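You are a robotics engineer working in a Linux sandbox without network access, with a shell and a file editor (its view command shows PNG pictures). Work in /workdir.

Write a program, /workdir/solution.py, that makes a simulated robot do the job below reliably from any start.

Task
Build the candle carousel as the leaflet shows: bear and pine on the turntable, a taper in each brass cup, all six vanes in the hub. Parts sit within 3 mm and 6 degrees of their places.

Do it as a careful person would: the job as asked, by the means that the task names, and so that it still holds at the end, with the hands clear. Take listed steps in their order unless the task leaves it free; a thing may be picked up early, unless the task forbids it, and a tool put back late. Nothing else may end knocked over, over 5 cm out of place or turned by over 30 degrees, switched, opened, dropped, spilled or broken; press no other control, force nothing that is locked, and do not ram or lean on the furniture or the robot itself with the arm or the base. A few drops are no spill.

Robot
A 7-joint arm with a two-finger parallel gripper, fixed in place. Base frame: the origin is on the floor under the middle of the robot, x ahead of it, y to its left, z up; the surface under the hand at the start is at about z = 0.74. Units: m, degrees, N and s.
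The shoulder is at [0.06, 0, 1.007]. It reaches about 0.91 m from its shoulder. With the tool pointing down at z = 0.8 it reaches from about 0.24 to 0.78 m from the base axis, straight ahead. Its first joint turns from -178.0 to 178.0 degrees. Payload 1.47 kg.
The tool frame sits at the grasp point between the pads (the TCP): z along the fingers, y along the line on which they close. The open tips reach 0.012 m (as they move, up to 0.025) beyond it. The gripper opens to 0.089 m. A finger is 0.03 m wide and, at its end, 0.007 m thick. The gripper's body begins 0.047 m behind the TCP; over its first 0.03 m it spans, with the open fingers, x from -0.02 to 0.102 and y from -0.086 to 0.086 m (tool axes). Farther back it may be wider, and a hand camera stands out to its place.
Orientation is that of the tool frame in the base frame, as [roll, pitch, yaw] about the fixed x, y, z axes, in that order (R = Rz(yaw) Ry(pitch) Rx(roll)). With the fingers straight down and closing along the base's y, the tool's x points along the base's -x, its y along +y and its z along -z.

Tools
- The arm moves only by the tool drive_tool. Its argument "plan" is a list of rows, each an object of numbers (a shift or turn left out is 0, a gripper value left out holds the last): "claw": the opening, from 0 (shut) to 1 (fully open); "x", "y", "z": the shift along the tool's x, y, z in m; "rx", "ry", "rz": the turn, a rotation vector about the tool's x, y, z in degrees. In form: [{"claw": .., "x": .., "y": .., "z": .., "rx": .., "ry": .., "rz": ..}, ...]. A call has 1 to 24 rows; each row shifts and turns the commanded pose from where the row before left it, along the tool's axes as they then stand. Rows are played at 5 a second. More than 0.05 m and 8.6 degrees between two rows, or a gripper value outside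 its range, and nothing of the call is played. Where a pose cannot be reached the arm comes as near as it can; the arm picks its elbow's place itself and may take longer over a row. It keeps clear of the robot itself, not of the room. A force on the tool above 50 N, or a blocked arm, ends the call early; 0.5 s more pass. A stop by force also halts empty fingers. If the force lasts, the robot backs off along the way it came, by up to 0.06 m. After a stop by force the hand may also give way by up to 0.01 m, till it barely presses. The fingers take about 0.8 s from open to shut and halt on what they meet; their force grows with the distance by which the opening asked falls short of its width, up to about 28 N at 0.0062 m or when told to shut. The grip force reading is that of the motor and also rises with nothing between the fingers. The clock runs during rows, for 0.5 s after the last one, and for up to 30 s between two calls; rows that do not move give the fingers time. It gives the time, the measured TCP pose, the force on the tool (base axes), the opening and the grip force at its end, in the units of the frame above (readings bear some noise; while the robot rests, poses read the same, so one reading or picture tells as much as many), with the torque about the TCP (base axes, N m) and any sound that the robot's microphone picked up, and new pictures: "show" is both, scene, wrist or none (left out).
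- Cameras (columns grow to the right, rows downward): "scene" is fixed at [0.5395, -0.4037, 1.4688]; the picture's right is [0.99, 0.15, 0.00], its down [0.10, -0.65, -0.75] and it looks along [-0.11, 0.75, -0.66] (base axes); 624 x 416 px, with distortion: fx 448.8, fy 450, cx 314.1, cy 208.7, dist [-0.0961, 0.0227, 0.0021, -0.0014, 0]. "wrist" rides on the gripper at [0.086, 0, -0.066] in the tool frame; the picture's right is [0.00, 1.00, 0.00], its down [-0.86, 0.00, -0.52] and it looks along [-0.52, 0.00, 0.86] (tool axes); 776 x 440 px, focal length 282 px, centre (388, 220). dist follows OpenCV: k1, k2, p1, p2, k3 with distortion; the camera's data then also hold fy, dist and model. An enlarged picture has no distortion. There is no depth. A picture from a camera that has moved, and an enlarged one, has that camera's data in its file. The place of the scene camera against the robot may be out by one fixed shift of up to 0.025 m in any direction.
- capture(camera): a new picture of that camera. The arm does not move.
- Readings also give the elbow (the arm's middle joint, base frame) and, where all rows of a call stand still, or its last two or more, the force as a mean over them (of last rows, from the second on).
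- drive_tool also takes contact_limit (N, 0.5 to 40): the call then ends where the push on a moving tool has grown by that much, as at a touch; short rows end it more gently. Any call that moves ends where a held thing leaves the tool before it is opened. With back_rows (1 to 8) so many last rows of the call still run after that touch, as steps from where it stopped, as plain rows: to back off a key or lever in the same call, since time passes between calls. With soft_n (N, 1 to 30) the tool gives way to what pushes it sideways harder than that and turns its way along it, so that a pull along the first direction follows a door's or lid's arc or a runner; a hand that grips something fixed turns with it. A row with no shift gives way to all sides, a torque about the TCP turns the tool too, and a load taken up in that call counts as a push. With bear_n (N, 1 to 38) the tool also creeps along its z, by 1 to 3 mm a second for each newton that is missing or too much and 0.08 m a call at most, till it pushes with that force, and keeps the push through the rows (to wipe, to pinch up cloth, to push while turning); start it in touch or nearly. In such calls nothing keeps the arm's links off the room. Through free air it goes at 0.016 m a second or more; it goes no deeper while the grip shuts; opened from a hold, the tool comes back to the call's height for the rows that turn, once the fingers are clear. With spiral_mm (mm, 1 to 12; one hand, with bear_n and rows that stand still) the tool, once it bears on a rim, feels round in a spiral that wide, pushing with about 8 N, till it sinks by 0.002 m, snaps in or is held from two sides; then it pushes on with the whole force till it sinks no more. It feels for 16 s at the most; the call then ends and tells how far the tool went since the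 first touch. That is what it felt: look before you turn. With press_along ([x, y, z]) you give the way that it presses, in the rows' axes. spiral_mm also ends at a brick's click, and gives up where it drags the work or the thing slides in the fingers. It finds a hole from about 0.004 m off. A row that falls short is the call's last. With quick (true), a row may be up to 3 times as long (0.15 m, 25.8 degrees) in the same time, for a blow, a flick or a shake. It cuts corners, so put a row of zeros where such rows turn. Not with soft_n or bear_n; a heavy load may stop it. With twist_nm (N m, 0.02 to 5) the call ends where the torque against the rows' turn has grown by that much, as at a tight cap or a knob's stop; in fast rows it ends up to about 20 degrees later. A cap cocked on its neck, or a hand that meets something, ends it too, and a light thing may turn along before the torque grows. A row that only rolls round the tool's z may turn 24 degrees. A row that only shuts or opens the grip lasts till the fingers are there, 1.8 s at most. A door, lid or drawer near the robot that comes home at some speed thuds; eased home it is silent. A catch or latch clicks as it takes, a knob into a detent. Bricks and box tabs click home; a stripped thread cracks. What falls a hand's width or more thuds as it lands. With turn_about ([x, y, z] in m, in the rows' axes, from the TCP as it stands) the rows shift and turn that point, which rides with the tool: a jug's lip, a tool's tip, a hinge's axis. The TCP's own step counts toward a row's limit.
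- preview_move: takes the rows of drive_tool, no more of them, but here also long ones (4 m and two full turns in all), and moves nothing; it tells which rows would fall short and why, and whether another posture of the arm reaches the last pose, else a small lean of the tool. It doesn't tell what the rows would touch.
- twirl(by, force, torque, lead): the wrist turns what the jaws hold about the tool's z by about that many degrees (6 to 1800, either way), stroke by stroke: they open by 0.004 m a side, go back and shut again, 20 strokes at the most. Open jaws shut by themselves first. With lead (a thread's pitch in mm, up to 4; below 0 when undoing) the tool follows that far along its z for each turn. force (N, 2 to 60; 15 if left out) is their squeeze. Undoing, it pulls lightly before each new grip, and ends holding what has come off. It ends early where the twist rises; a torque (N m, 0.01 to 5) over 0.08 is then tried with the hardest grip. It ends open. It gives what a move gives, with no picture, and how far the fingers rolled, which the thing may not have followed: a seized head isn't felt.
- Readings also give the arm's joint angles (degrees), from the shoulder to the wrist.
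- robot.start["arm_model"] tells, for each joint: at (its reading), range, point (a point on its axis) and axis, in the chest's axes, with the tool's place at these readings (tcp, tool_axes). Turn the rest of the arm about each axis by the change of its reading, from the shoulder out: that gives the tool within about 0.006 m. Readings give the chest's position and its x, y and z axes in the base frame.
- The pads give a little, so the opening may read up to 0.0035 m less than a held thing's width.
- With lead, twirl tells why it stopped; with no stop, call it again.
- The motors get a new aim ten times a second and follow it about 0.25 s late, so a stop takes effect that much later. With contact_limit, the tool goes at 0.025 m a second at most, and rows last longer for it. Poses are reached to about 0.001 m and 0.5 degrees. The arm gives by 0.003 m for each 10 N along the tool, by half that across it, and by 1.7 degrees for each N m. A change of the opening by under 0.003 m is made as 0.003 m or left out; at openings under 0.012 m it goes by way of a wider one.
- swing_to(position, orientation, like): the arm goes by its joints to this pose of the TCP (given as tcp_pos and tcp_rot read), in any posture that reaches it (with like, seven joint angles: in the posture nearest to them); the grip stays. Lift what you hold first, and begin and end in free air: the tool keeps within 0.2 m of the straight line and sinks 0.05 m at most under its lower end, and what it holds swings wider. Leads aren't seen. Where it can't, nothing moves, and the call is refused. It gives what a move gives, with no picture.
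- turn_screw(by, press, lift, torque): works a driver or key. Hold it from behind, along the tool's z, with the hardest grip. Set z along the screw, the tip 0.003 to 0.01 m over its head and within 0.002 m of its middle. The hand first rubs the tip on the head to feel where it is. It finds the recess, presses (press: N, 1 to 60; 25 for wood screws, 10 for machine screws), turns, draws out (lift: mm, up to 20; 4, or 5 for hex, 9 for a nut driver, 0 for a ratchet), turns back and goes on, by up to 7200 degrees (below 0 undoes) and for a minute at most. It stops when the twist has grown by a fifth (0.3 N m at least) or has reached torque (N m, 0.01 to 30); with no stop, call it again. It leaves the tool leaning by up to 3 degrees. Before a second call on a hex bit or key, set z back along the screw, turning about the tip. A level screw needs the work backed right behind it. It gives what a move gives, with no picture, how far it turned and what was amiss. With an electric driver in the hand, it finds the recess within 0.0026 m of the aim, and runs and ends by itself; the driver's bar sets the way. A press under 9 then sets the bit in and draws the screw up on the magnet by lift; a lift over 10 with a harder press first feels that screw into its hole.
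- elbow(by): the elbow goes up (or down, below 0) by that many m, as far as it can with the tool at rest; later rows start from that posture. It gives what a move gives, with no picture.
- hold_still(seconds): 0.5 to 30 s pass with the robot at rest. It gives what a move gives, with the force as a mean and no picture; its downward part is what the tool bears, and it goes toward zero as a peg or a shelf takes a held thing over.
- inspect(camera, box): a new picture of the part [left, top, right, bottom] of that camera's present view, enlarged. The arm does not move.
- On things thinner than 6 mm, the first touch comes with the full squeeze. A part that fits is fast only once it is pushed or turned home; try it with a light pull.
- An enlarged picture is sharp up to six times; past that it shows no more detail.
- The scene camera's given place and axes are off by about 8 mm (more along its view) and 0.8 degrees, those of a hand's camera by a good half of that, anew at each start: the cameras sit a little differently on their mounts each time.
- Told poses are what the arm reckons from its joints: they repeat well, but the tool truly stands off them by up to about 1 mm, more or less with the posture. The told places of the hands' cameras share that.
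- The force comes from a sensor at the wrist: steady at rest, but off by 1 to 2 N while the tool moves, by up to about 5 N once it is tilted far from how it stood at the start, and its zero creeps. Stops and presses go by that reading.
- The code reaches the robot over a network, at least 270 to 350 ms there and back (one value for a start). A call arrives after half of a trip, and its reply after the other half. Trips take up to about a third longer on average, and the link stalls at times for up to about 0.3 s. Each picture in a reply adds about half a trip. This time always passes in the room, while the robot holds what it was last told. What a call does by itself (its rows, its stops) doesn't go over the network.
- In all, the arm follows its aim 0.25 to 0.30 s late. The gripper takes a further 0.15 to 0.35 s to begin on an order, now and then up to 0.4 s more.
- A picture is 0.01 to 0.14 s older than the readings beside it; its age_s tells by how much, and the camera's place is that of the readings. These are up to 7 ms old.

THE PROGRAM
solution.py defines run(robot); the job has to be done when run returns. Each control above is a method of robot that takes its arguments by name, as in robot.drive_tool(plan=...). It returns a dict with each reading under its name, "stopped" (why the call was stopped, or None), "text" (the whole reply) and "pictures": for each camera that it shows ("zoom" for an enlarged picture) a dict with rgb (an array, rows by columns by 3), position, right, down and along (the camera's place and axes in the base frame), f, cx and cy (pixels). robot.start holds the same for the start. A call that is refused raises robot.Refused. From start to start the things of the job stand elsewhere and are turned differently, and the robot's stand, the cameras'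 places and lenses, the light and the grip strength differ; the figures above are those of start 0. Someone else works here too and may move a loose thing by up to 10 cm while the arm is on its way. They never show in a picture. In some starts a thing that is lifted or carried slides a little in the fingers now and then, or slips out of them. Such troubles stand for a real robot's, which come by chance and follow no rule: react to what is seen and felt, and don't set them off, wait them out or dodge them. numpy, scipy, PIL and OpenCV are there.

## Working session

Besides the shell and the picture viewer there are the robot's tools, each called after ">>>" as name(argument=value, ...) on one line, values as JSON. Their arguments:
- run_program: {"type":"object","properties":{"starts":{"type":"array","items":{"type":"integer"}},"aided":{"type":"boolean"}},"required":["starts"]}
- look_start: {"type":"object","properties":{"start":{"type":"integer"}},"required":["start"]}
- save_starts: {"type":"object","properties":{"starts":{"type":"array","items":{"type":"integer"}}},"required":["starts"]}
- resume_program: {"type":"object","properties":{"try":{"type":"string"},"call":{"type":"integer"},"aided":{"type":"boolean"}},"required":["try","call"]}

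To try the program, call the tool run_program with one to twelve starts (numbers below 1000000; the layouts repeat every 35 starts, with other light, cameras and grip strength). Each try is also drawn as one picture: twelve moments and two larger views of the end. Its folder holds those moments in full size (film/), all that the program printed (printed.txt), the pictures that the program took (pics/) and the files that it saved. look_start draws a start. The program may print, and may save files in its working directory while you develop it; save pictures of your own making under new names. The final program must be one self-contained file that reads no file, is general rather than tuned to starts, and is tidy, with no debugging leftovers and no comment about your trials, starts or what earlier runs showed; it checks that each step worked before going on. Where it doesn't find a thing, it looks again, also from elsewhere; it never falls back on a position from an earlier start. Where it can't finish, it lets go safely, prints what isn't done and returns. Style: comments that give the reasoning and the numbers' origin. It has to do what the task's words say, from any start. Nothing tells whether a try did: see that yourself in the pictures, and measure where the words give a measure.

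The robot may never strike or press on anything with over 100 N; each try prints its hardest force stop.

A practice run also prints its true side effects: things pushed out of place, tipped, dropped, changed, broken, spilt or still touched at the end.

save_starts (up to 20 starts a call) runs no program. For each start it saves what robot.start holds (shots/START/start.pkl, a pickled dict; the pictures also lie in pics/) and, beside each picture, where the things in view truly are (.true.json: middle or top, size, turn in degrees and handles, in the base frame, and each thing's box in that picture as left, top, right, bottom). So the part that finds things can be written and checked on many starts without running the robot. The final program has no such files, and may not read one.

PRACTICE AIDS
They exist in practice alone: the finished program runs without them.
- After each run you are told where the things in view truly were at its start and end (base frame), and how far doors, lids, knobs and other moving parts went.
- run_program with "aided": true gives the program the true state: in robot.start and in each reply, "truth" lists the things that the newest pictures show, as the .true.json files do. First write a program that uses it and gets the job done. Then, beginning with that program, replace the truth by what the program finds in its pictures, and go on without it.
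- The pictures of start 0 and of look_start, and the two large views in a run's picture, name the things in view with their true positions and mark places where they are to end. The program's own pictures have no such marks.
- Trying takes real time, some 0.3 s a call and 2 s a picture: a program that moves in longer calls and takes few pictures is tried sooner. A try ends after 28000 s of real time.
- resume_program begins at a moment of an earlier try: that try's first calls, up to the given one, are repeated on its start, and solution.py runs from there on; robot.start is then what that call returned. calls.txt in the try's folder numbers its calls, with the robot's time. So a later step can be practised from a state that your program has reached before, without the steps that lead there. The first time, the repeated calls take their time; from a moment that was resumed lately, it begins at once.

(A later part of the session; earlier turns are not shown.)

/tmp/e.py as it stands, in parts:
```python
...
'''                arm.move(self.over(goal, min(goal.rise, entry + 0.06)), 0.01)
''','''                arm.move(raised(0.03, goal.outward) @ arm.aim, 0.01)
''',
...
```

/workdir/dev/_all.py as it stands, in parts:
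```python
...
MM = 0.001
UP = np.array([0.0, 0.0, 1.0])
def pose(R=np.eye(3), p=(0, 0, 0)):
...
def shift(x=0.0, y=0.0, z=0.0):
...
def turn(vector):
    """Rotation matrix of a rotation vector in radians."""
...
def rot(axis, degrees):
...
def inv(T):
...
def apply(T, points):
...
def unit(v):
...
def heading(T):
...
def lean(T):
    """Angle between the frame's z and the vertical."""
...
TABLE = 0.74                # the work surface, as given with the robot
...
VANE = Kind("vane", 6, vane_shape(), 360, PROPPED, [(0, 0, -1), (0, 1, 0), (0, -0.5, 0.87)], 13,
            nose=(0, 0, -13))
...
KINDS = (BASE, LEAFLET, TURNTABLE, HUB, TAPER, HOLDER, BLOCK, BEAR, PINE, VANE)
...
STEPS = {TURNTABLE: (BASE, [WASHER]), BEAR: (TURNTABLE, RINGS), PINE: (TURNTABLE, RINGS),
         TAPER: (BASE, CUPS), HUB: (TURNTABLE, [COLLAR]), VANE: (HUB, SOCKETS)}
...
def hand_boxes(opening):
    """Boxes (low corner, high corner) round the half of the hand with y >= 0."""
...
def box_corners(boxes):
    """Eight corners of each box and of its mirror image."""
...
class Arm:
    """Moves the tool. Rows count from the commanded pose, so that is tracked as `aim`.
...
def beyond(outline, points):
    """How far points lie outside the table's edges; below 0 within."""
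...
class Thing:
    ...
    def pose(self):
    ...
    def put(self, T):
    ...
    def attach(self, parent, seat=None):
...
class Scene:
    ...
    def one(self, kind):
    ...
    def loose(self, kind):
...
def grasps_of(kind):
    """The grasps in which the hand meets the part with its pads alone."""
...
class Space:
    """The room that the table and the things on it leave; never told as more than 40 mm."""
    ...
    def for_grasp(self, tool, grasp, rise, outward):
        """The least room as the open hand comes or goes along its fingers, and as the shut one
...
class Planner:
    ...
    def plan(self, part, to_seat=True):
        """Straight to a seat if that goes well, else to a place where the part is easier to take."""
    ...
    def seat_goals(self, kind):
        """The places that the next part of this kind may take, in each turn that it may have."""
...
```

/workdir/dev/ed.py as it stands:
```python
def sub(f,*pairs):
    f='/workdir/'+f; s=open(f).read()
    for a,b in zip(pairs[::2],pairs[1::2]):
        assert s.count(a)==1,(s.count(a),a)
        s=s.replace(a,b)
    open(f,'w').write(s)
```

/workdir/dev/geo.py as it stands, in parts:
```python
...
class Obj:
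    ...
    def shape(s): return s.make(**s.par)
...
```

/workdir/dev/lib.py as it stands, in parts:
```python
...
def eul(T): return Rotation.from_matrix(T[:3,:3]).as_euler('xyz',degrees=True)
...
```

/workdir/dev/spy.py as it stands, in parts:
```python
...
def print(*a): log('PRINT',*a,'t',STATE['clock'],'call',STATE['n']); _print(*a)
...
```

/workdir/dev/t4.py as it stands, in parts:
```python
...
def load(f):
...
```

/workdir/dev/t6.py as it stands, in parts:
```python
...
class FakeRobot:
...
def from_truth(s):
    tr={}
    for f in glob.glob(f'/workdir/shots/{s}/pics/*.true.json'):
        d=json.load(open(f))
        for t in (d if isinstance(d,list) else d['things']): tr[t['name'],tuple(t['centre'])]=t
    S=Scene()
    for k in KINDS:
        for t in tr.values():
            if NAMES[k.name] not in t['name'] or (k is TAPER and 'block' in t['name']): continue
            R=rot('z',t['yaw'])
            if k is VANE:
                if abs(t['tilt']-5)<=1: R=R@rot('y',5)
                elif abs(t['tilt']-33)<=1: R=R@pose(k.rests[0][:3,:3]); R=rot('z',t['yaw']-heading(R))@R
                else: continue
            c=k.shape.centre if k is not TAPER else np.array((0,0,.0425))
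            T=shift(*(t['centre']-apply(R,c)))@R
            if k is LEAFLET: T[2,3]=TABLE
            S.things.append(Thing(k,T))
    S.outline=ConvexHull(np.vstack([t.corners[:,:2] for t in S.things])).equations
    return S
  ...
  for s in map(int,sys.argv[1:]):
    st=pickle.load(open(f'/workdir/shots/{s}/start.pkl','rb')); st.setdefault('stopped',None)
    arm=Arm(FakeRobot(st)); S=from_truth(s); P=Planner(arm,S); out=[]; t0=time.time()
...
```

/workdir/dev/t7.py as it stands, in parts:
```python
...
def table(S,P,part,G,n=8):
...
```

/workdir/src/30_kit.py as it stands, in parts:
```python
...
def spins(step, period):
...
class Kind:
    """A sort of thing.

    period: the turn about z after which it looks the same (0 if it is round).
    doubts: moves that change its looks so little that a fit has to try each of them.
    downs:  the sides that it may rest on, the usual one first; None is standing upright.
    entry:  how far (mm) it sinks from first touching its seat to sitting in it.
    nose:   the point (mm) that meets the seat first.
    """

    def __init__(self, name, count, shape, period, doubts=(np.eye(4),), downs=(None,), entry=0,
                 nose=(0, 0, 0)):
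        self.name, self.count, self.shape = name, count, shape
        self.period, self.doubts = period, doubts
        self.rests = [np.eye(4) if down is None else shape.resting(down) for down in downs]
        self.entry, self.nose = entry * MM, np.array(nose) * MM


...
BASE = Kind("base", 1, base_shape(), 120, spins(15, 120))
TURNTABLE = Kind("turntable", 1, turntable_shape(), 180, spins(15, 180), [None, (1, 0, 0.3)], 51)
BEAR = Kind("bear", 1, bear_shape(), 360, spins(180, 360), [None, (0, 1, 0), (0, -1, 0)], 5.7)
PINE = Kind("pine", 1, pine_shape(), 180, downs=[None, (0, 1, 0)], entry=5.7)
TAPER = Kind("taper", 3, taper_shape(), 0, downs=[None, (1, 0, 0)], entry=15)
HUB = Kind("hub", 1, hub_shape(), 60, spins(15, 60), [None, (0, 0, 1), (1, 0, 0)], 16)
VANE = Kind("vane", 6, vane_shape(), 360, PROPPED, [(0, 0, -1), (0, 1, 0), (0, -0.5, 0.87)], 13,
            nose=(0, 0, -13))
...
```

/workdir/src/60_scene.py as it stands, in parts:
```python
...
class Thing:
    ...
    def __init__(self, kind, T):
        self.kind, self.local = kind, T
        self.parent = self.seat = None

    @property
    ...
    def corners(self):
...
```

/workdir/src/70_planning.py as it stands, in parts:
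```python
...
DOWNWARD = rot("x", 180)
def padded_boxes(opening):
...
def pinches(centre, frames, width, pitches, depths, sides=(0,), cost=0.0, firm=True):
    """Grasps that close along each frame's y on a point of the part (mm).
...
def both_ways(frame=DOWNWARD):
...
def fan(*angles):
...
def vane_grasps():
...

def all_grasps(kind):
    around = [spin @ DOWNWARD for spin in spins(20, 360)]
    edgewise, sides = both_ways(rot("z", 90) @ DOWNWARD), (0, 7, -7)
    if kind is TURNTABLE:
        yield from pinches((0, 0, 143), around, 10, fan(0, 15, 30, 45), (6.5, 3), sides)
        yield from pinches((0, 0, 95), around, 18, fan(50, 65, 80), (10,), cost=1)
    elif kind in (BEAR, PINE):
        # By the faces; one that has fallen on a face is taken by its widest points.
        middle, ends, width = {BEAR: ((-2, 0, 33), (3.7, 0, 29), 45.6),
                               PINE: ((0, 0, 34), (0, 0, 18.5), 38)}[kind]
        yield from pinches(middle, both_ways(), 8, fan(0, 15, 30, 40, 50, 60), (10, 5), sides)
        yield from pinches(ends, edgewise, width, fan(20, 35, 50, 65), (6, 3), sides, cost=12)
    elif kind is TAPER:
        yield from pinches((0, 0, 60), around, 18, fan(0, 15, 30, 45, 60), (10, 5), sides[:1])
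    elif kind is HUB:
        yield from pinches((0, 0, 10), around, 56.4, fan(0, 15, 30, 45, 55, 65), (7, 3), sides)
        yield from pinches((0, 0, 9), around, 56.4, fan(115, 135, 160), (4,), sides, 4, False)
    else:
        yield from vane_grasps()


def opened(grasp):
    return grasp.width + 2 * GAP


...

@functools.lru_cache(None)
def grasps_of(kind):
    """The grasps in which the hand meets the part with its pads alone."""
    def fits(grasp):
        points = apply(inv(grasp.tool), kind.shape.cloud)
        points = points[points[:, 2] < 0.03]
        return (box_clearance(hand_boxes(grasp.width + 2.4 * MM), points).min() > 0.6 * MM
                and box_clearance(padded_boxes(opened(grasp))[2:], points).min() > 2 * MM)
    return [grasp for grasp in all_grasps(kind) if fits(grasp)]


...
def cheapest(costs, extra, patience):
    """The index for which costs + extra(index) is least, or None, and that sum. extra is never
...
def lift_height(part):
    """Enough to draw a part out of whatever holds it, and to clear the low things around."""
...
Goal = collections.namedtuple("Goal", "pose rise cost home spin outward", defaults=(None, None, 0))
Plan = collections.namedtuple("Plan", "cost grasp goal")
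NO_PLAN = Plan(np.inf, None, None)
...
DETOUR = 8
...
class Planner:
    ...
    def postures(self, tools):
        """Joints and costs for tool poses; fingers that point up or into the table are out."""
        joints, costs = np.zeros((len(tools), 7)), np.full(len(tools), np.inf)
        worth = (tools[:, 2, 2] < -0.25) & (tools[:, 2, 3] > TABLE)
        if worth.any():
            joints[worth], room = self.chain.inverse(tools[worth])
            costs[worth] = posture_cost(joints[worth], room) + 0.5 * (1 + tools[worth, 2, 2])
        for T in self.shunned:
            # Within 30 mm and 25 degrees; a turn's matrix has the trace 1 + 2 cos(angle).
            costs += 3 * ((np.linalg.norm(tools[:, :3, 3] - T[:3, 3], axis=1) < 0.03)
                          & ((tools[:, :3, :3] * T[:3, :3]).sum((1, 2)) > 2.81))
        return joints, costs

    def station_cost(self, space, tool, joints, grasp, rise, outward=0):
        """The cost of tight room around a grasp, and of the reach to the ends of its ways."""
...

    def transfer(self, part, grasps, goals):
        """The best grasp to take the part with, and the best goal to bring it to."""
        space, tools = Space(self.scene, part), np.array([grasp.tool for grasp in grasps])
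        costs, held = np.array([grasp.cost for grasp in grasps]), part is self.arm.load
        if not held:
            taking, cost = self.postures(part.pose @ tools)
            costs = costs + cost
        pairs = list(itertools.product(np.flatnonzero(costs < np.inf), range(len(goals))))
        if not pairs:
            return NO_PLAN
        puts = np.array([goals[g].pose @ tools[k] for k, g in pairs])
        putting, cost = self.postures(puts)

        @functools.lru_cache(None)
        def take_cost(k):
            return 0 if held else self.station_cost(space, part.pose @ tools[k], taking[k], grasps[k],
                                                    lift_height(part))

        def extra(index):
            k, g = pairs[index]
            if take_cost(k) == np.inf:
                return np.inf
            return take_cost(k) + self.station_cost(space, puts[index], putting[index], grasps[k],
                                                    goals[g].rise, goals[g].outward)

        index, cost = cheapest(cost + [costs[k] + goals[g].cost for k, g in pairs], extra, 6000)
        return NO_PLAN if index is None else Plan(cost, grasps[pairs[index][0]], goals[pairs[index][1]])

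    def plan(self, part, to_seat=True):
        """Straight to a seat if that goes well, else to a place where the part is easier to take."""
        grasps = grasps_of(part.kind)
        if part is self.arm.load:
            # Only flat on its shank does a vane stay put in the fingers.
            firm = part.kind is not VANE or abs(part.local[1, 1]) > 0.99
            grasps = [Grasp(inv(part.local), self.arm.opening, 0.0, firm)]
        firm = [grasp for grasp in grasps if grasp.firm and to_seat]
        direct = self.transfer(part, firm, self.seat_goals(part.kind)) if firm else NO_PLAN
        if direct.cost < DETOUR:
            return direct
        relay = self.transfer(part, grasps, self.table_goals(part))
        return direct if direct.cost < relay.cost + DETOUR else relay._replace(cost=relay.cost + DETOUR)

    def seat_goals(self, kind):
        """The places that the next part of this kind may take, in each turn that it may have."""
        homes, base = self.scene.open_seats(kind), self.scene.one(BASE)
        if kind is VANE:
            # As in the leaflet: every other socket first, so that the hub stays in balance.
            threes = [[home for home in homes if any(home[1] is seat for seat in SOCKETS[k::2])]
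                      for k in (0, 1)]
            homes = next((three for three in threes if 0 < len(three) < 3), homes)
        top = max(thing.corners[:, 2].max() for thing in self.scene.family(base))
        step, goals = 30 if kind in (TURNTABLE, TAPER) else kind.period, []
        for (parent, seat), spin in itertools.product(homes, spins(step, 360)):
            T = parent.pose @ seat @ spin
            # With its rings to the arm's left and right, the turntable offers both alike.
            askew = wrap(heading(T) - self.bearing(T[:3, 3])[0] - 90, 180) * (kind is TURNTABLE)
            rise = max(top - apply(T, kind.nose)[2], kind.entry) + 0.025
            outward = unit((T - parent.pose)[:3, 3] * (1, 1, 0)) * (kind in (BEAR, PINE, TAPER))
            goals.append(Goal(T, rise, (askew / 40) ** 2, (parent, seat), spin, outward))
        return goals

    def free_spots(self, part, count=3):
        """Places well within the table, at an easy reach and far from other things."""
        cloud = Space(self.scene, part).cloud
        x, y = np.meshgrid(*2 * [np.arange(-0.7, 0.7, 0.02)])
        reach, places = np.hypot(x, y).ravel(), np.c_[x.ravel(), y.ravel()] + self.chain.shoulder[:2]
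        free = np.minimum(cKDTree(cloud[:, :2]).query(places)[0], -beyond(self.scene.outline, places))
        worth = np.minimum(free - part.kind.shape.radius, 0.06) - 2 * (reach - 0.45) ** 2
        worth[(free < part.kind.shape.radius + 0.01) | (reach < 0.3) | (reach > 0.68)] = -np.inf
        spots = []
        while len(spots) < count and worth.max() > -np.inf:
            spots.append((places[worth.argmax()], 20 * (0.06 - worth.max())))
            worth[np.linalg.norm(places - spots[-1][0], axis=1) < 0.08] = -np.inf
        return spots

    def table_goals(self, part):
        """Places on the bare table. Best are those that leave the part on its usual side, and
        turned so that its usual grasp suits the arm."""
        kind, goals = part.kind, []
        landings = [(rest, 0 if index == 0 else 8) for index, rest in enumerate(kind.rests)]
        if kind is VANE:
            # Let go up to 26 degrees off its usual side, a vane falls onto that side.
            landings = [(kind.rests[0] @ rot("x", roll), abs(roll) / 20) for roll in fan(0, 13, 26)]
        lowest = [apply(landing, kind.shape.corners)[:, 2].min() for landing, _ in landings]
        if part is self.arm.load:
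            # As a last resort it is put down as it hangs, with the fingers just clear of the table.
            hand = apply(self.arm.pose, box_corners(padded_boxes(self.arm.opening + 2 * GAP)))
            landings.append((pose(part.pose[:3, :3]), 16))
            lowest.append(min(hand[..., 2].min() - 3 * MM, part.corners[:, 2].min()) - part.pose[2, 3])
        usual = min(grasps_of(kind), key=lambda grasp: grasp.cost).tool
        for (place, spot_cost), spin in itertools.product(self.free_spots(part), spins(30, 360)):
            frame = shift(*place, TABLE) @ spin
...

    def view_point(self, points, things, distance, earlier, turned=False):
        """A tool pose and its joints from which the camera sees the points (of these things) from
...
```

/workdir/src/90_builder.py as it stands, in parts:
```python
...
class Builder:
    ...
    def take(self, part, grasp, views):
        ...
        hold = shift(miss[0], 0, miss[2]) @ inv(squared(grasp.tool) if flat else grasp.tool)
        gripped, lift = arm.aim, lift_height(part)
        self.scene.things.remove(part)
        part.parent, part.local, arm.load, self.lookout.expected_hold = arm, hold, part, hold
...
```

```bash
cd /workdir/dev && PYTHONPATH=/workdir/dev python3 /tmp/e.py && sed -i 's/raised(0.03, goal.outward) @ arm.aim/shift(z=0.02) @ arm.aim/' ../src/90_builder.py && cat > t8.py <<'EOF'
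# potential energy of a vane against its roll
from lib import *
sh=VANE.shape; print(sh.mass_centre*1e3)
for roll in range(-180,180,10):
    best=min((( (lambda T:(apply(T,sh.mass_centre)[2]-apply(T,sh.corners)[:,2].min())*1e3)(rot('y',p)@rot('x',roll)),p) for p in np.arange(-25,25,.5)))
    print(roll,'%.1f'%best[0],best[1],end=' | ')
print()
for k in STEPS: print(k.name,[eul(r).round().tolist() for r in k.rests],len(grasps_of(k)))
EOF
python3 t8.py
```

```text
[47.1  0.   5. ]
-180 10.5 -4.0 | -170 12.5 -5.5 | -160 13.8 -7.0 | -150 15.0 -8.0 | -140 15.5 -9.0 | -130 15.8 -9.5 | -120 15.5 -10.0 | -110 15.1 -10.0 | -100 14.1 -10.0 | -90 12.7 -10.0 | -80 12.9 -7.0 | -70 12.7 -3.5 | -60 12.1 -0.5 | -50 11.3 3.5 | -40 10.0 7.0 | -30 9.9 9.0 | -20 11.1 8.5 | -10 13.2 6.5 | 0 14.8 4.0 | 10 16.6 2.0 | 20 17.7 0.0 | 30 18.5 -2.0 | 40 18.5 -3.5 | 50 18.3 -5.0 | 60 17.3 -6.5 | 70 16.3 -8.0 | 80 14.6 -9.0 | 90 12.7 -10.0 | 100 12.3 -8.0 | 110 11.4 -6.0 | 120 10.3 -4.0 | 130 8.6 -1.5 | 140 7.5 1.5 | 150 7.3 4.5 | 160 7.5 1.5 | 170 9.0 -1.5 | 
turntable [[0.0, 0.0, 0.0], [151.0, 67.0, 138.0]] 324
bear [[0.0, 0.0, 0.0], [-106.0, -2.0, 3.0], [106.0, -2.0, -3.0]] 220
pine [[0.0, 0.0, 0.0], [-100.0, 11.0, -13.0]] 174
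taper [[0.0, 0.0, 0.0], [90.0, 79.0, 79.0]] 324
hub [[0.0, 0.0, 0.0], [180.0, 0.0, 0.0], [90.0, 79.0, 79.0]] 1512
vane [[-32.0, 9.0, -2.0], [-90.0, -10.0, 10.0], [151.0, 5.0, 19.0]] 868
```

```bash
cd /workdir/dev && cat > t9.py <<'EOF'
# planner on fallen parts: t9.py layout kind rest trials
from t6 import *
K={k.name:k for k in KINDS}
def setup(s,kind):
    st=pickle.load(open(f'/workdir/shots/{s}/start.pkl','rb')); st.setdefault('stopped',None)
    arm=Arm(FakeRobot(st)); S=from_truth(s); P=Planner(arm,S)
    for k in STEPS:
        if k is kind: break
        for part in S.loose(k):
            g=min(P.seat_goals(k),key=lambda g:g.cost); part.put(g.pose); part.attach(*g.home)
    return S,P
rng=np.random.default_rng(1)
for a in sys.argv[2:]:
  name,rest=a.split(':'); kind=K[name]; out=[]
  for s in map(int,sys.argv[1].split(',')):
    S,P=setup(s,kind); part=S.loose(kind)[0]; t0=time.time()
    while True:
        az,r=rng.uniform(-10,95),rng.uniform(.35,.75); p=apply(rot('z',az),(r,0,0))[:2]+(.06,0)
        T=shift(*p,TABLE)@rot('z',rng.uniform(0,360))@kind.rests[int(rest)]
        if beyond(S.outline,p)<-0.03 and Space(S,part).tree.query(apply(T,kind.shape.cloud))[0].min()>0.015: break
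    part.put(T); way=[]
    for i in range(5):
        pl=P.plan(part)
        if pl.grasp is None: way.append('NONE'); break
        way.append(f"{pl.cost:.0f}({180-lean(part.pose@pl.grasp.tool):.0f}>{180-lean(pl.goal.pose@pl.grasp.tool):.0f})")
        if pl.goal.home: break
        part.put(pl.goal.pose); j=max(range(len(kind.rests)),key=lambda j:kind.rests[j][2,:3]@part.pose[2,:3]); rs=kind.rests[j]; way[-1]+=f'R{j}'
        rs=rot("z", heading(part.pose @ inv(rs))) @ rs
        part.put(shift(*(part.centre - apply(rs, part.kind.shape.centre))[:2], TABLE) @ rs)
    out.append(f'r{r:.2f} '+' '.join(way)+f' [{time.time()-t0:.0f}s]')
  print(a,' ; '.join(out),flush=True)
EOF
(timeout 550 python3 t9.py 0,1,3,6,8 vane:2 vane:1 taper:1 turntable:1 > a.txt 2>&1 &) ; timeout 550 python3 t9.py 0,1,3,6,8 bear:1 bear:2 pine:1 hub:1 hub:2 > b.txt 2>&1; sleep 5; cat a.txt b.txt
```

```text
vane:2 r0.47 28(10>10)R2 28(29>64)R1 13(10>33)R0 2(29>11) [9s] ; r0.51 28(10>10)R2 27(29>64)R1 15(10>33)R0 2(32>8) [10s] ; r0.65 28(10>10)R2 26(29>64)R1 14(10>33)R0 1(33>0) [9s] ; r0.35 35(29>29)R2 26(29>64)R1 15(10>46)R0 1(33>0) [8s] ; r0.61 28(10>10)R2 27(29>64)R1 14(10>46)R0 1(33>0) [9s]
vane:1 r0.52 13(10>33)R0 2(29>11) [4s] ; r0.70 14(10>43)R0 1(33>0) [4s] ; r0.42 13(10>43)R0 1(33>0) [5s] ; r0.57 15(10>46)R0 1(33>0) [5s] ; r0.51 13(10>33)R0 2(29>11) [6s]
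taper:1 r0.63 NONE [3s] ; r0.61 NONE [2s] ; r0.65 NONE [1s] ; r0.55 NONE [2s] ; r0.59 NONE [2s]
turntable:1 r0.65 NONE [2s] ; r0.60 NONE [1s] ; r0.48 2(45>65) [2s] ; r0.57 NONE [1s] ; r0.64 NONE [1s]
bear:1 r0.64 NONE [2s] ; r0.70 NONE [1s] ; r0.61 NONE [1s] ; r0.57 NONE [1s] ; r0.62 NONE [1s]
bear:2 r0.66 NONE [1s] ; r0.66 NONE [1s] ; r0.51 NONE [1s] ; r0.61 NONE [1s] ; r0.55 NONE [1s]
pine:1 r0.56 NONE [2s] ; r0.73 NONE [1s] ; r0.59 NONE [1s] ; r0.48 NONE [1s] ; r0.52 NONE [1s]
hub:1 r0.60 25(20>20)R1 25(20>20)R1 25(20>20)R1 25(20>20)R1 25(20>20)R1 [42s] ; r0.54 25(20>20)R1 25(20>20)R1 25(20>20)R1 25(20>20)R1 25(20>20)R1 [15s] ; r0.66 25(20>20)R1 24(20>20)R1 24(20>20)R1 24(20>20)R1 24(20>20)R1 [27s] ; r0.61 25(20>20)R1 25(20>20)R1 25(20>20)R1 25(20>20)R1 25(20>20)R1 [31s] ; r0.60 25(20>20)R1 25(20>20)R1 25(20>20)R1 25(20>20)R1 25(20>20)R1 [34s]
hub:2 r0.58 1(27>65) [0s] ; r0.69 29(27>27)R2 1(27>65) [4s] ; r0.72 28(26>26)R2 1(37>55) [4s] ; r0.64 1(37>55) [0s] ; r0.60 1(26>65) [0s]
```

```bash
cd /workdir/dev && cat > /tmp/e.py <<'EOF'
from ed import sub
import re
s=open('/workdir/src/70_planning.py').read()
def cut(a,b): return s[s.index(a):s.index(b)]
sub('src/70_planning.py',
cut('def all_grasps(kind):','def opened(grasp):'),
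'''def upright_grasps(kind):
    around, sides = [spin @ DOWNWARD for spin in spins(20, 360)], (0, 7, -7)
    if kind is TURNTABLE:
        yield from pinches((0, 0, 143), around, 10, fan(0, 15, 30, 45), (6.5, 3), sides)
        yield from pinches((0, 0, 95), around, 18, fan(50, 65, 80), (10,), cost=1)
    elif kind in (BEAR, PINE):
        yield from pinches((-2, 0, 33) if kind is BEAR else (0, 0, 34), both_ways(), 8,
                           fan(0, 15, 30, 40, 50, 60), (10, 5), sides)
    elif kind is TAPER:
        yield from pinches((0, 0, 60), around, 18, fan(0, 15, 30, 45, 60), (10, 5))
    else:
        yield from pinches((0, 0, 10), around, 56.4, fan(0, 15, 30, 45, 55, 65), (7, 3), sides)


def fallen_grasps(kind):
    """Grasps about whose closing line a fallen part can be turned up again; a figure is taken by
    its widest points. So near the table, tilted pads can only use a corner."""
    around = [spin @ DOWNWARD for spin in spins(15, 360)]
    edgewise = both_ways(rot("z", 90) @ DOWNWARD)
    centre, frames, width = {TURNTABLE: ((0, 0, 80), around, 18), TAPER: ((0, 0, 60), around, 18),
                             BEAR: ((3.7, 0, 29), edgewise, 45.6), PINE: ((0, 0, 18.5), edgewise, 38),
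                             HUB: ((0, 0, 9), around, 56.4)}[kind]
    pitches = fan(*range(30, 181 if kind is HUB else 106, 15))
    return pinches(centre, frames, width, pitches, (6, 2), (0, 10, -10), firm=kind is TAPER)


''',
cut('@functools.lru_cache(None)\ndef grasps_of','    def fits(grasp):'),
'''@functools.lru_cache(None)
def grasps_of(kind, fallen=False):
    """The grasps in which the hand meets the part with its pads alone."""
''',
'''    return [grasp for grasp in all_grasps(kind) if fits(grasp)]
''','''    grasps = vane_grasps() if kind is VANE else fallen_grasps(kind) if fallen else upright_grasps(kind)
    return [grasp for grasp in grasps if fits(grasp)]


def landings(kind, grasp):
    """The best ways to set a part so held on a level surface, as (cost, pose over the origin).

    Its usual side is best. To keep the hand off the surface, the part may be let go leaning
    so far that it still falls onto that side, or from up to 12 mm."""
    hand, ways = apply(grasp.tool, box_corners(padded_boxes(opened(grasp))).reshape(-1, 3)), []
    for (index, rest), angle in itertools.product(enumerate(kind.rests), range(0, kind.slack + 1, 9)):
        T = pose(turn(unit(np.cross((rest @ grasp.tool)[:3, 2], -UP)) * np.radians(angle))) @ rest
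        lowest, upward = (apply(T, kind.shape.corners)[:, 2].min(), (T @ grasp.tool)[2, 2])
        drop = max(0, lowest - apply(T, hand)[:, 2].min() + 3 * MM)
        if drop < 12 * MM:
            ways.append((8 * index + angle / 15 + drop / (3 * MM) + 2 * (1 + upward),
                         shift(*-apply(T, kind.shape.centre)[:2], drop - lowest) @ T))
    return sorted(ways, key=lambda way: way[0])[:2]
''',
'worth = (tools[:, 2, 2] < -0.25) & (tools[:, 2, 3] > TABLE)','worth = (tools[:, 2, 2] < -0.1) & (tools[:, 2, 3] > TABLE - 0.02)',
cut('    def transfer(self','    def seat_goals'),
'''    def transfer(self, part, choices, most=None, held=False):
        """The best of these (grasp, goals) to take the part with, and its best goal; only the `most`
        that promise best are tried. For a part that is held, only the goal's side counts."""
        space, grasps = Space(self.scene, part), [grasp for grasp, _ in choices]
        costs, held = np.array([grasp.cost for grasp in grasps]), held or part is self.arm.load
        if grasps and not held:
            taking, cost = self.postures(part.pose @ np.array([grasp.tool for grasp in grasps]))
            costs = costs + cost

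        @functools.lru_cache(None)
        def take_cost(k):
            return 0 if held else self.station_cost(space, part.pose @ grasps[k].tool, taking[k],
                                                    grasps[k], lift_height(part))

        promise = costs + [min((goal.cost for goal in goals), default=np.inf) for _, goals in choices]
        tried = (k for k in np.argsort(promise) if promise[k] < np.inf and not (most and take_cost(k) == np.inf))
        pairs = [(k, goal) for k in itertools.islice(tried, most) for goal in choices[k][1]]
        if not pairs:
            return NO_PLAN
        puts = np.array([goal.pose @ grasps[k].tool for k, goal in pairs])
        putting, cost = self.postures(puts)

        def extra(index):
            k, goal = pairs[index]
            if take_cost(k) == np.inf:
                return np.inf
            return take_cost(k) + self.station_cost(space, puts[index], putting[index], grasps[k],
                                                    goal.rise, goal.outward)

        index, cost = cheapest(cost + [costs[k] + goal.cost for k, goal in pairs], extra, 6000)
        return NO_PLAN if index is None else Plan(cost, grasps[pairs[index][0]], pairs[index][1])

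    def plan(self, part, to_seat=True):
        """Straight to a seat if that goes well, else to a place where the part is easier to take."""
        if part is self.arm.load:
            grasps = [part.grasp._replace(tool=inv(part.local), width=self.arm.opening, cost=0)]
        else:
            grasps = grasps_of(part.kind, lean(part.pose) > 45)
            pads = [apply(part.pose @ grasp.tool, box_corners(hand_boxes(grasp.width)[:1])) for grasp in grasps]
            grasps = [grasp for grasp, pad in zip(grasps, pads) if pad[..., 2].min() > TABLE]
        seats = self.seat_goals(part.kind) if to_seat else []
        direct = self.transfer(part, [(grasp, seats) for grasp in grasps if grasp.firm])
        if direct.cost < DETOUR:
            return direct
        spots = self.table_spots(part)
        relay = self.transfer(part, [(grasp, self.table_goals(part, grasp, spots)) for grasp in grasps], 80)
        return direct if direct.cost < relay.cost + DETOUR else relay._replace(cost=relay.cost + DETOUR)

''',
cut('    def table_goals(self','    def view_point'),
'''    def table_spots(self, part):
        """(frame, cost) on the bare table. Best are those that leave the part turned so that the arm
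        can take it there with the grasp that suits its seat."""
        kind, seats = part.kind, self.seat_goals(part.kind)
        firm = [grasp for grasp in grasps_of(kind) if grasp.firm]
        usual = self.transfer(part, [(grasp, seats) for grasp in firm], held=True).grasp or firm[0]
        spots = [(shift(*place, TABLE) @ spin, cost) for place, cost in self.free_spots(part)
                 for spin in spins(30, 360)]
        taking = self.postures(np.reshape([frame @ kind.rests[0] @ usual.tool for frame, _ in spots], (-1, 4, 4)))
        return [(frame, cost + 2 * min(later, 4)) for (frame, cost), later in zip(spots, taking[1])]

    def table_goals(self, part, grasp, spots):
        ways = landings(part.kind, grasp)
        if part is self.arm.load:
            # As a last resort it is put down as it hangs, with the fingers just clear of the table.
            hand = apply(self.arm.pose, box_corners(padded_boxes(opened(grasp))))
            lowest = min(hand[..., 2].min() - 3 * MM, part.corners[:, 2].min())
            ways.append((24, shift(*-part.centre[:2], -lowest) @ part.pose))
        return [Goal(frame @ T, 0.05, cost + spot_cost) for cost, T in ways for frame, spot_cost in spots]

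''')
sub('src/30_kit.py',
'''    entry:  how far (mm) it sinks''','''    slack:  how far it may lean when it is let go, and still fall onto that side.
    entry:  how far (mm) it sinks''',
'''downs=(None,), entry=0,
                 nose=(0, 0, 0)):
        self.name, self.count, self.shape = name, count, shape
        self.period, self.doubts = period, doubts
''','''downs=(None,), slack=0,
                 entry=0, nose=(0, 0, 0)):
        self.name, self.count, self.shape = name, count, shape
        self.period, self.doubts, self.slack = period, doubts, slack
''',
'[None, (1, 0, 0.3)], 51)','[None, (1, 0, 0.3)], 36, 51)',
'(0, -1, 0)], 5.7)','(0, -1, 0)], 18, 5.7)',
'downs=[None, (0, 1, 0)], entry=5.7)','downs=[None, (0, 1, 0)], slack=18, entry=5.7)',
'[None, (0, 0, 1), (1, 0, 0)], 16)','[None, (1, 0, 0), (0, 0, 1)], 9, 16)',
'(0, -0.5, 0.87)], 13,','(0, -0.5, 0.87)], 27, 13,')
sub('src/60_scene.py','''        self.parent = self.seat = None
''','''        self.parent = self.seat = self.grasp = None
''')
sub('src/90_builder.py','''        gripped, lift = arm.aim, lift_height(part)
''','''        # Only flat on its shank does a vane stay put in the fingers.
        part.grasp = grasp._replace(firm=abs(hold[1, 1]) > 0.99) if part.kind is VANE else grasp
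        gripped, lift = arm.aim, lift_height(part)
''')
EOF
PYTHONPATH=. python3 /tmp/e.py; (timeout 550 python3 t9.py 0,1,3,6,8 vane:2 vane:1 taper:1 turntable:1 > a.txt 2>&1 &) ; timeout 550 python3 t9.py 0,1,3,6,8 bear:1 bear:2 pine:1 hub:1 hub:2 > b.txt 2>&1; sleep 15; cat a.txt b.txt
```

```text
vane:2 r0.47 28(10>10)R2 28(10>10)R2 28(10>10)R2 28(10>10)R2 28(10>10)R2 [12s] ; r0.51 28(29>63)R1 14(10>31)R0 2(29>11) [8s] ; r0.65 28(10>10)R2 25(29>63)R1 14(10>31)R0 1(33>0) [6s] ; r0.35 32(49>49)R2 24(69>24)R1 15(10>31)R0 2(29>11) [8s] ; r0.61 28(10>10)R2 24(29>63)R1 14(10>31)R0 2(29>11) [6s]
vane:1 r0.52 14(10>31)R0 1(33>0) [3s] ; r0.70 17(10>37)R0 1(33>0) [2s] ; r0.42 14(10>31)R0 1(33>0) [4s] ; r0.57 15(10>31)R0 2(29>11) [5s] ; r0.51 14(10>31)R0 2(29>11) [4s]
taper:1 r0.63 2(15>75) [4s] ; r0.61 3(30>60) [1s] ; r0.65 17(4>4)R1 2(30>60) [4s] ; r0.55 2(15>75) [1s] ; r0.59 2(15>75) [1s]
turntable:1 r0.65 NONE [12s] ; r0.60 NONE [1s] ; r0.48 NONE [3s] ; r0.57 NONE [1s] ; r0.64 NONE [1s]
bear:1 r0.64 18(2>2)R1 14(32>57)R0 2(40>40) [7s] ; r0.70 17(32>57)R0 2(30>30) [3s] ; r0.61 17(17>72)R0 3(40>40) [2s] ; r0.57 18(2>2)R1 14(32>57)R0 2(30>30) [4s] ; r0.62 14(32>57)R0 2(30>30) [3s]
bear:2 r0.66 16(32>57)R0 2(40>40) [3s] ; r0.66 26(2>2)R2 25(17>72)R0 9(0>0)R0 2(30>30) [8s] ; r0.51 14(62>36)R0 2(40>40) [2s] ; r0.61 25(17>72)R0 2(40>40) [2s] ; r0.55 18(47>42)R0 2(30>30) [3s]
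pine:1 r0.56 19(12>3)R1 19(27>57)R0 2(40>40) [9s] ; r0.73 21(12>3)R1 15(56>27)R0 1(40>40) [7s] ; r0.59 18(12>12)R1 15(56>27)R0 1(40>40) [5s] ; r0.48 18(12>12)R1 15(56>27)R0 1(40>40) [5s] ; r0.52 17(27>57)R0 2(40>40) [3s]
hub:1 r0.60 11(32>51)R0 2(0>0) [21s] ; r0.54 11(30>51)R0 2(0>0) [8s] ; r0.57 16(4>4)R1 10(60>21)R0 2(0>0) [13s] ; r0.58 10(60>21)R0 2(0>0) [9s] ; r0.56 12(15>66)R0 2(0>0) [8s]
hub:2 r0.54 19(45>37)R1 12(15>66)R0 2(0>0) [14s] ; r0.72 28(15>15)R2 21(15>66)R1 11(30>51)R0 2(0>0) [23s] ; r0.54 19(60>30)R1 11(15>66)R0 2(0>0) [12s] ; r0.60 19(45>37)R1 13(30>66)R0 2(0>0) [16s] ; r0.64 21(15>66)R1 11(30>51)R0 2(0>0) [13s]
```

```bash
cd /workdir/dev && cat > /tmp/d.py <<'EOF'
from t6 import *
sys.argv=sys.argv[:2]
exec(open('t9.py').read().split('rng=')[0])
S,P=setup(1,TURNTABLE); part=S.one(TURNTABLE)
sp=P.free_spots(part); print(sp)
part.put(shift(*sp[0][0],TABLE)@TURNTABLE.rests[1]); print(lean(part.pose),part.pose[:3,3])
G=grasps_of(TURNTABLE,True); print(len(G))
G=[g for g in G if apply(part.pose@g.tool,box_corners(hand_boxes(g.width)[:1]))[...,2].min()>TABLE]; print(len(G))
j,c=P.postures(part.pose@np.array([g.tool for g in G])); print((c<np.inf).sum())
sp=Space(S,part)
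print([round(sp.for_grasp(part.pose@g.tool,g,.09,0)*1e3) for g,x in zip(G,c) if x<np.inf][::5])
print([len(landings(TURNTABLE,g)) for g in G][::10])
print(P.plan(part).cost)
EOF
PYTHONPATH=. python3 /tmp/d.py
```

```text
Traceback (most recent call last):
  File "/tmp/d.py", line 1, in <module>
    from t6 import *
  File "/workdir/dev/t6.py", line 2, in <module>
    from lib import *
  File "/workdir/dev/lib.py", line 4, in <module>
    exec(compile(_src,'/workdir/dev/_all.py','exec'))
    ~~~~^^^^^^^^^^^^^^^^^^^^^^^^^^^^^^^^^^^^^^^^^^^^^
  File "/workdir/dev/_all.py", line 15, in <module>
    import cv2
ModuleNotFoundError: No module named 'cv2'
```

```bash
cd /workdir/dev && cat > py <<'EOF'
#!/bin/sh
cd /workdir/dev; PYTHONPATH=/workdir/dev:$PYTHONPATH exec python3 "$@"
EOF
chmod +x py; ./py /tmp/d.py
```

```text
[]Traceback (most recent call last):
  File "/tmp/d.py", line 6, in <module>
    part.put(shift(*sp[0][0],TABLE)@TURNTABLE.rests[1]); print(lean(part.pose),part.pose[:3,3])
                    ~~^^^
IndexError: list index out of range
```

```bash
cd /workdir/dev && cat > /tmp/e.py <<'EOF'
from ed import sub
s=open('/workdir/src/70_planning.py').read()
def cut(a,b): return s[s.index(a):s.index(b)]
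sub('src/70_planning.py',
'''        worth = np.minimum(free - part.kind.shape.radius, 0.06) - 2 * (reach - 0.45) ** 2
        worth[(free < part.kind.shape.radius + 0.01) | (reach < 0.3) | (reach > 0.68)] = -np.inf
''','''        free -= np.linalg.norm((part.kind.shape.corners - part.kind.shape.centre)[:, :2], axis=1).max()
        worth = np.minimum(free, 0.07) - 2 * (reach - 0.45) ** 2
        worth[(free < 0.02) | (reach < 0.3) | (reach > 0.68)] = -np.inf
''',
'20 * (0.06 - worth.max())','20 * (0.07 - worth.max())',
'''    """The best ways to set a part so held on a level surface, as (cost, pose over the origin).
''','''    """The best ways to set a part so held on a level surface: (cost, side, pose over the origin).
''',
'''            ways.append((8 * index + angle / 15 + drop / (3 * MM) + 2 * (1 + upward),
''','''            ways.append((12 * side + angle / 15 + drop / (3 * MM) + 2 * (1 + upward), side,
''',
'for (index, rest), angle in itertools.product(enumerate(kind.rests)','for (side, rest), angle in itertools.product(enumerate(kind.rests)',
'''def landings(kind, grasp):''','''def clear_of_table(grasps, T):
    """The grasps whose pads stay above the table, for a part at T."""
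    return [grasp for grasp in grasps
            if apply(T @ grasp.tool, box_corners(hand_boxes(opened(grasp))))[..., 2].min() > TABLE]


def landings(kind, grasp):''',
'''            grasps = grasps_of(part.kind, lean(part.pose) > 45)
            pads = [apply(part.pose @ grasp.tool, box_corners(hand_boxes(grasp.width)[:1])) for grasp in grasps]
            grasps = [grasp for grasp, pad in zip(grasps, pads) if pad[..., 2].min() > TABLE]
''','''            grasps = clear_of_table(grasps_of(part.kind, lean(part.pose) > 45), part.pose)
''',
'''        spots = self.table_spots(part)
''','''        spots = functools.lru_cache(None)(lambda side: self.table_spots(part, side))
''',
cut('    def table_spots(self','    def view_point'),
'''    def table_spots(self, part, side):
        """(frame, cost) on the bare table. Best are those that leave a part on this side turned so
        that the arm can take it on from there: to its seat, or else to a better side."""
        kind, rest = part.kind, part.kind.rests[side]
        grasps = clear_of_table(grasps_of(kind, side > 0), shift(z=TABLE) @ rest)
        if side:
            onward = min(grasps, key=lambda grasp: grasp.cost + min(landings(kind, grasp) or [(99,)])[0])
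        else:
            seats = self.seat_goals(kind)
            onward = self.transfer(part, [(grasp, seats) for grasp in grasps if grasp.firm], held=True).grasp
        spots = [(shift(*place, TABLE) @ spin, cost) for place, cost in self.free_spots(part)
                 for spin in spins(30, 360)]
        tools = np.reshape([frame @ rest @ (onward or grasps[0]).tool for frame, _ in spots], (-1, 4, 4))
        return [(frame, cost + 2 * min(later, 4)) for (frame, cost), later in zip(spots, self.postures(tools)[1])]

    def table_goals(self, part, grasp, spots):
        ways = landings(part.kind, grasp)
        if part is self.arm.load:
            # As a last resort it is put down as it hangs, with the fingers just clear of the table.
            hand = apply(self.arm.pose, box_corners(padded_boxes(opened(grasp))))
            lowest = min(hand[..., 2].min() - 3 * MM, part.corners[:, 2].min())
            ways.append((40, 0, shift(*-part.centre[:2], -lowest) @ part.pose))
        return [Goal(frame @ T, 0.05, cost + spot_cost) for cost, side, T in ways for frame, spot_cost in spots(side)]

''')
sub('src/70_planning.py','min(landings(kind, grasp) or [(99,)])[0]','(landings(kind, grasp) or [(99,)])[0][0]',
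'The grasps whose pads stay above','The grasps in which the hand stays above')
sub('dev/t6.py','for t in S.things])).equations','for t in S.things])).equations-(0,0,.05)')
EOF
./py /tmp/e.py; (timeout 550 python3 t9.py 0,1,3,6,8 vane:2 vane:1 taper:1 turntable:1 > a.txt 2>&1 &) ; timeout 550 python3 t9.py 0,1,3,6,8 bear:1 bear:2 pine:1 hub:1 hub:2 > b.txt 2>&1; sleep 15; cat a.txt b.txt
```

```text
vane:2 r0.47 37(10>10)R2 28(29>63)R1 14(10>31)R0 1(33>0) [9s] ; r0.51 31(29>63)R1 14(10>31)R0 2(29>11) [5s] ; r0.65 36(10>10)R2 28(29>63)R1 14(10>31)R0 1(33>0) [4s] ; r0.67 29(29>63)R1 14(10>31)R0 1(33>0) [4s] ; r0.45 30(29>63)R1 14(10>31)R0 1(33>0) [5s]
vane:1 r0.54 14(10>31)R0 1(33>0) [4s] ; r0.64 14(10>31)R0 2(29>11) [4s] ; r0.61 14(10>31)R0 1(33>0) [3s] ; r0.43 17(10>37)R0 1(33>0) [3s] ; r0.70 14(10>31)R0 1(33>0) [3s]
taper:1 r0.68 23(15>15)R1 2(15>75) [6s] ; r0.70 2(15>75) [1s] ; r0.38 4(15>75) [1s] ; r0.60 2(15>75) [1s] ; r0.60 2(15>75) [1s]
turntable:1 r0.56 13(23>81)R0 0(0>0) [15s] ; r0.55 13(43>66)R0 0(0>0) [4s] ; r0.65 12(25>78)R0 0(0>0) [2s] ; r0.64 12(35>75)R0 0(0>0) [3s] ; r0.66 12(48>66)R0 0(0>0) [3s]
bear:1 r0.64 22(2>2)R1 22(2>2)R1 22(2>2)R1 22(2>2)R1 22(2>2)R1 [7s] ; r0.70 17(32>57)R0 2(40>40) [2s] ; r0.61 17(17>72)R0 2(30>30) [2s] ; r0.52 17(32>66)R0 2(40>40) [3s] ; r0.70 15(32>57)R0 2(30>30) [3s]
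bear:2 r0.66 37(2>2)R2 17(17>72)R0 9(0>0)R0 9(0>0)R0 9(0>0)R0 [12s] ; r0.60 14(32>57)R0 2(40>40) [3s] ; r0.45 33(2>2)R2 14(32>57)R0 2(30>30) [4s] ; r0.62 25(17>72)R0 2(40>40) [2s] ; r0.53 26(17>72)R0 3(30>30) [3s]
pine:1 r0.66 15(56>27)R0 5(30>30) [3s] ; r0.66 17(27>57)R0 1(40>40) [2s] ; r0.51 16(27>57)R0 1(40>40) [2s] ; r0.51 23(12>12)R1 23(12>12)R1 23(12>12)R1 23(12>12)R1 23(12>12)R1 [9s] ; r0.63 23(12>12)R1 15(56>27)R0 5(30>30) [4s]
hub:1 r0.61 10(61>21)R0 2(0>0) [15s] ; r0.55 11(30>51)R0 2(0>0) [6s] ; r0.53 10(30>51)R0 2(0>0) [6s] ; r0.65 14(30>66)R0 2(0>0) [6s] ; r0.67 11(19>66)R0 2(0>0) [6s]
hub:2 r0.64 26(15>66)R1 11(30>51)R0 2(0>0) [10s] ; r0.66 25(45>36)R1 12(45>36)R0 2(0>0) [12s] ; r0.74 34(15>15)R2 23(60>30)R1 9(60>21)R0 2(0>0) [14s] ; r0.62 25(30>51)R1 12(24>66)R0 2(0>0) [12s] ; r0.65 24(60>30)R1 10(60>21)R0 2(0>0) [9s]
```

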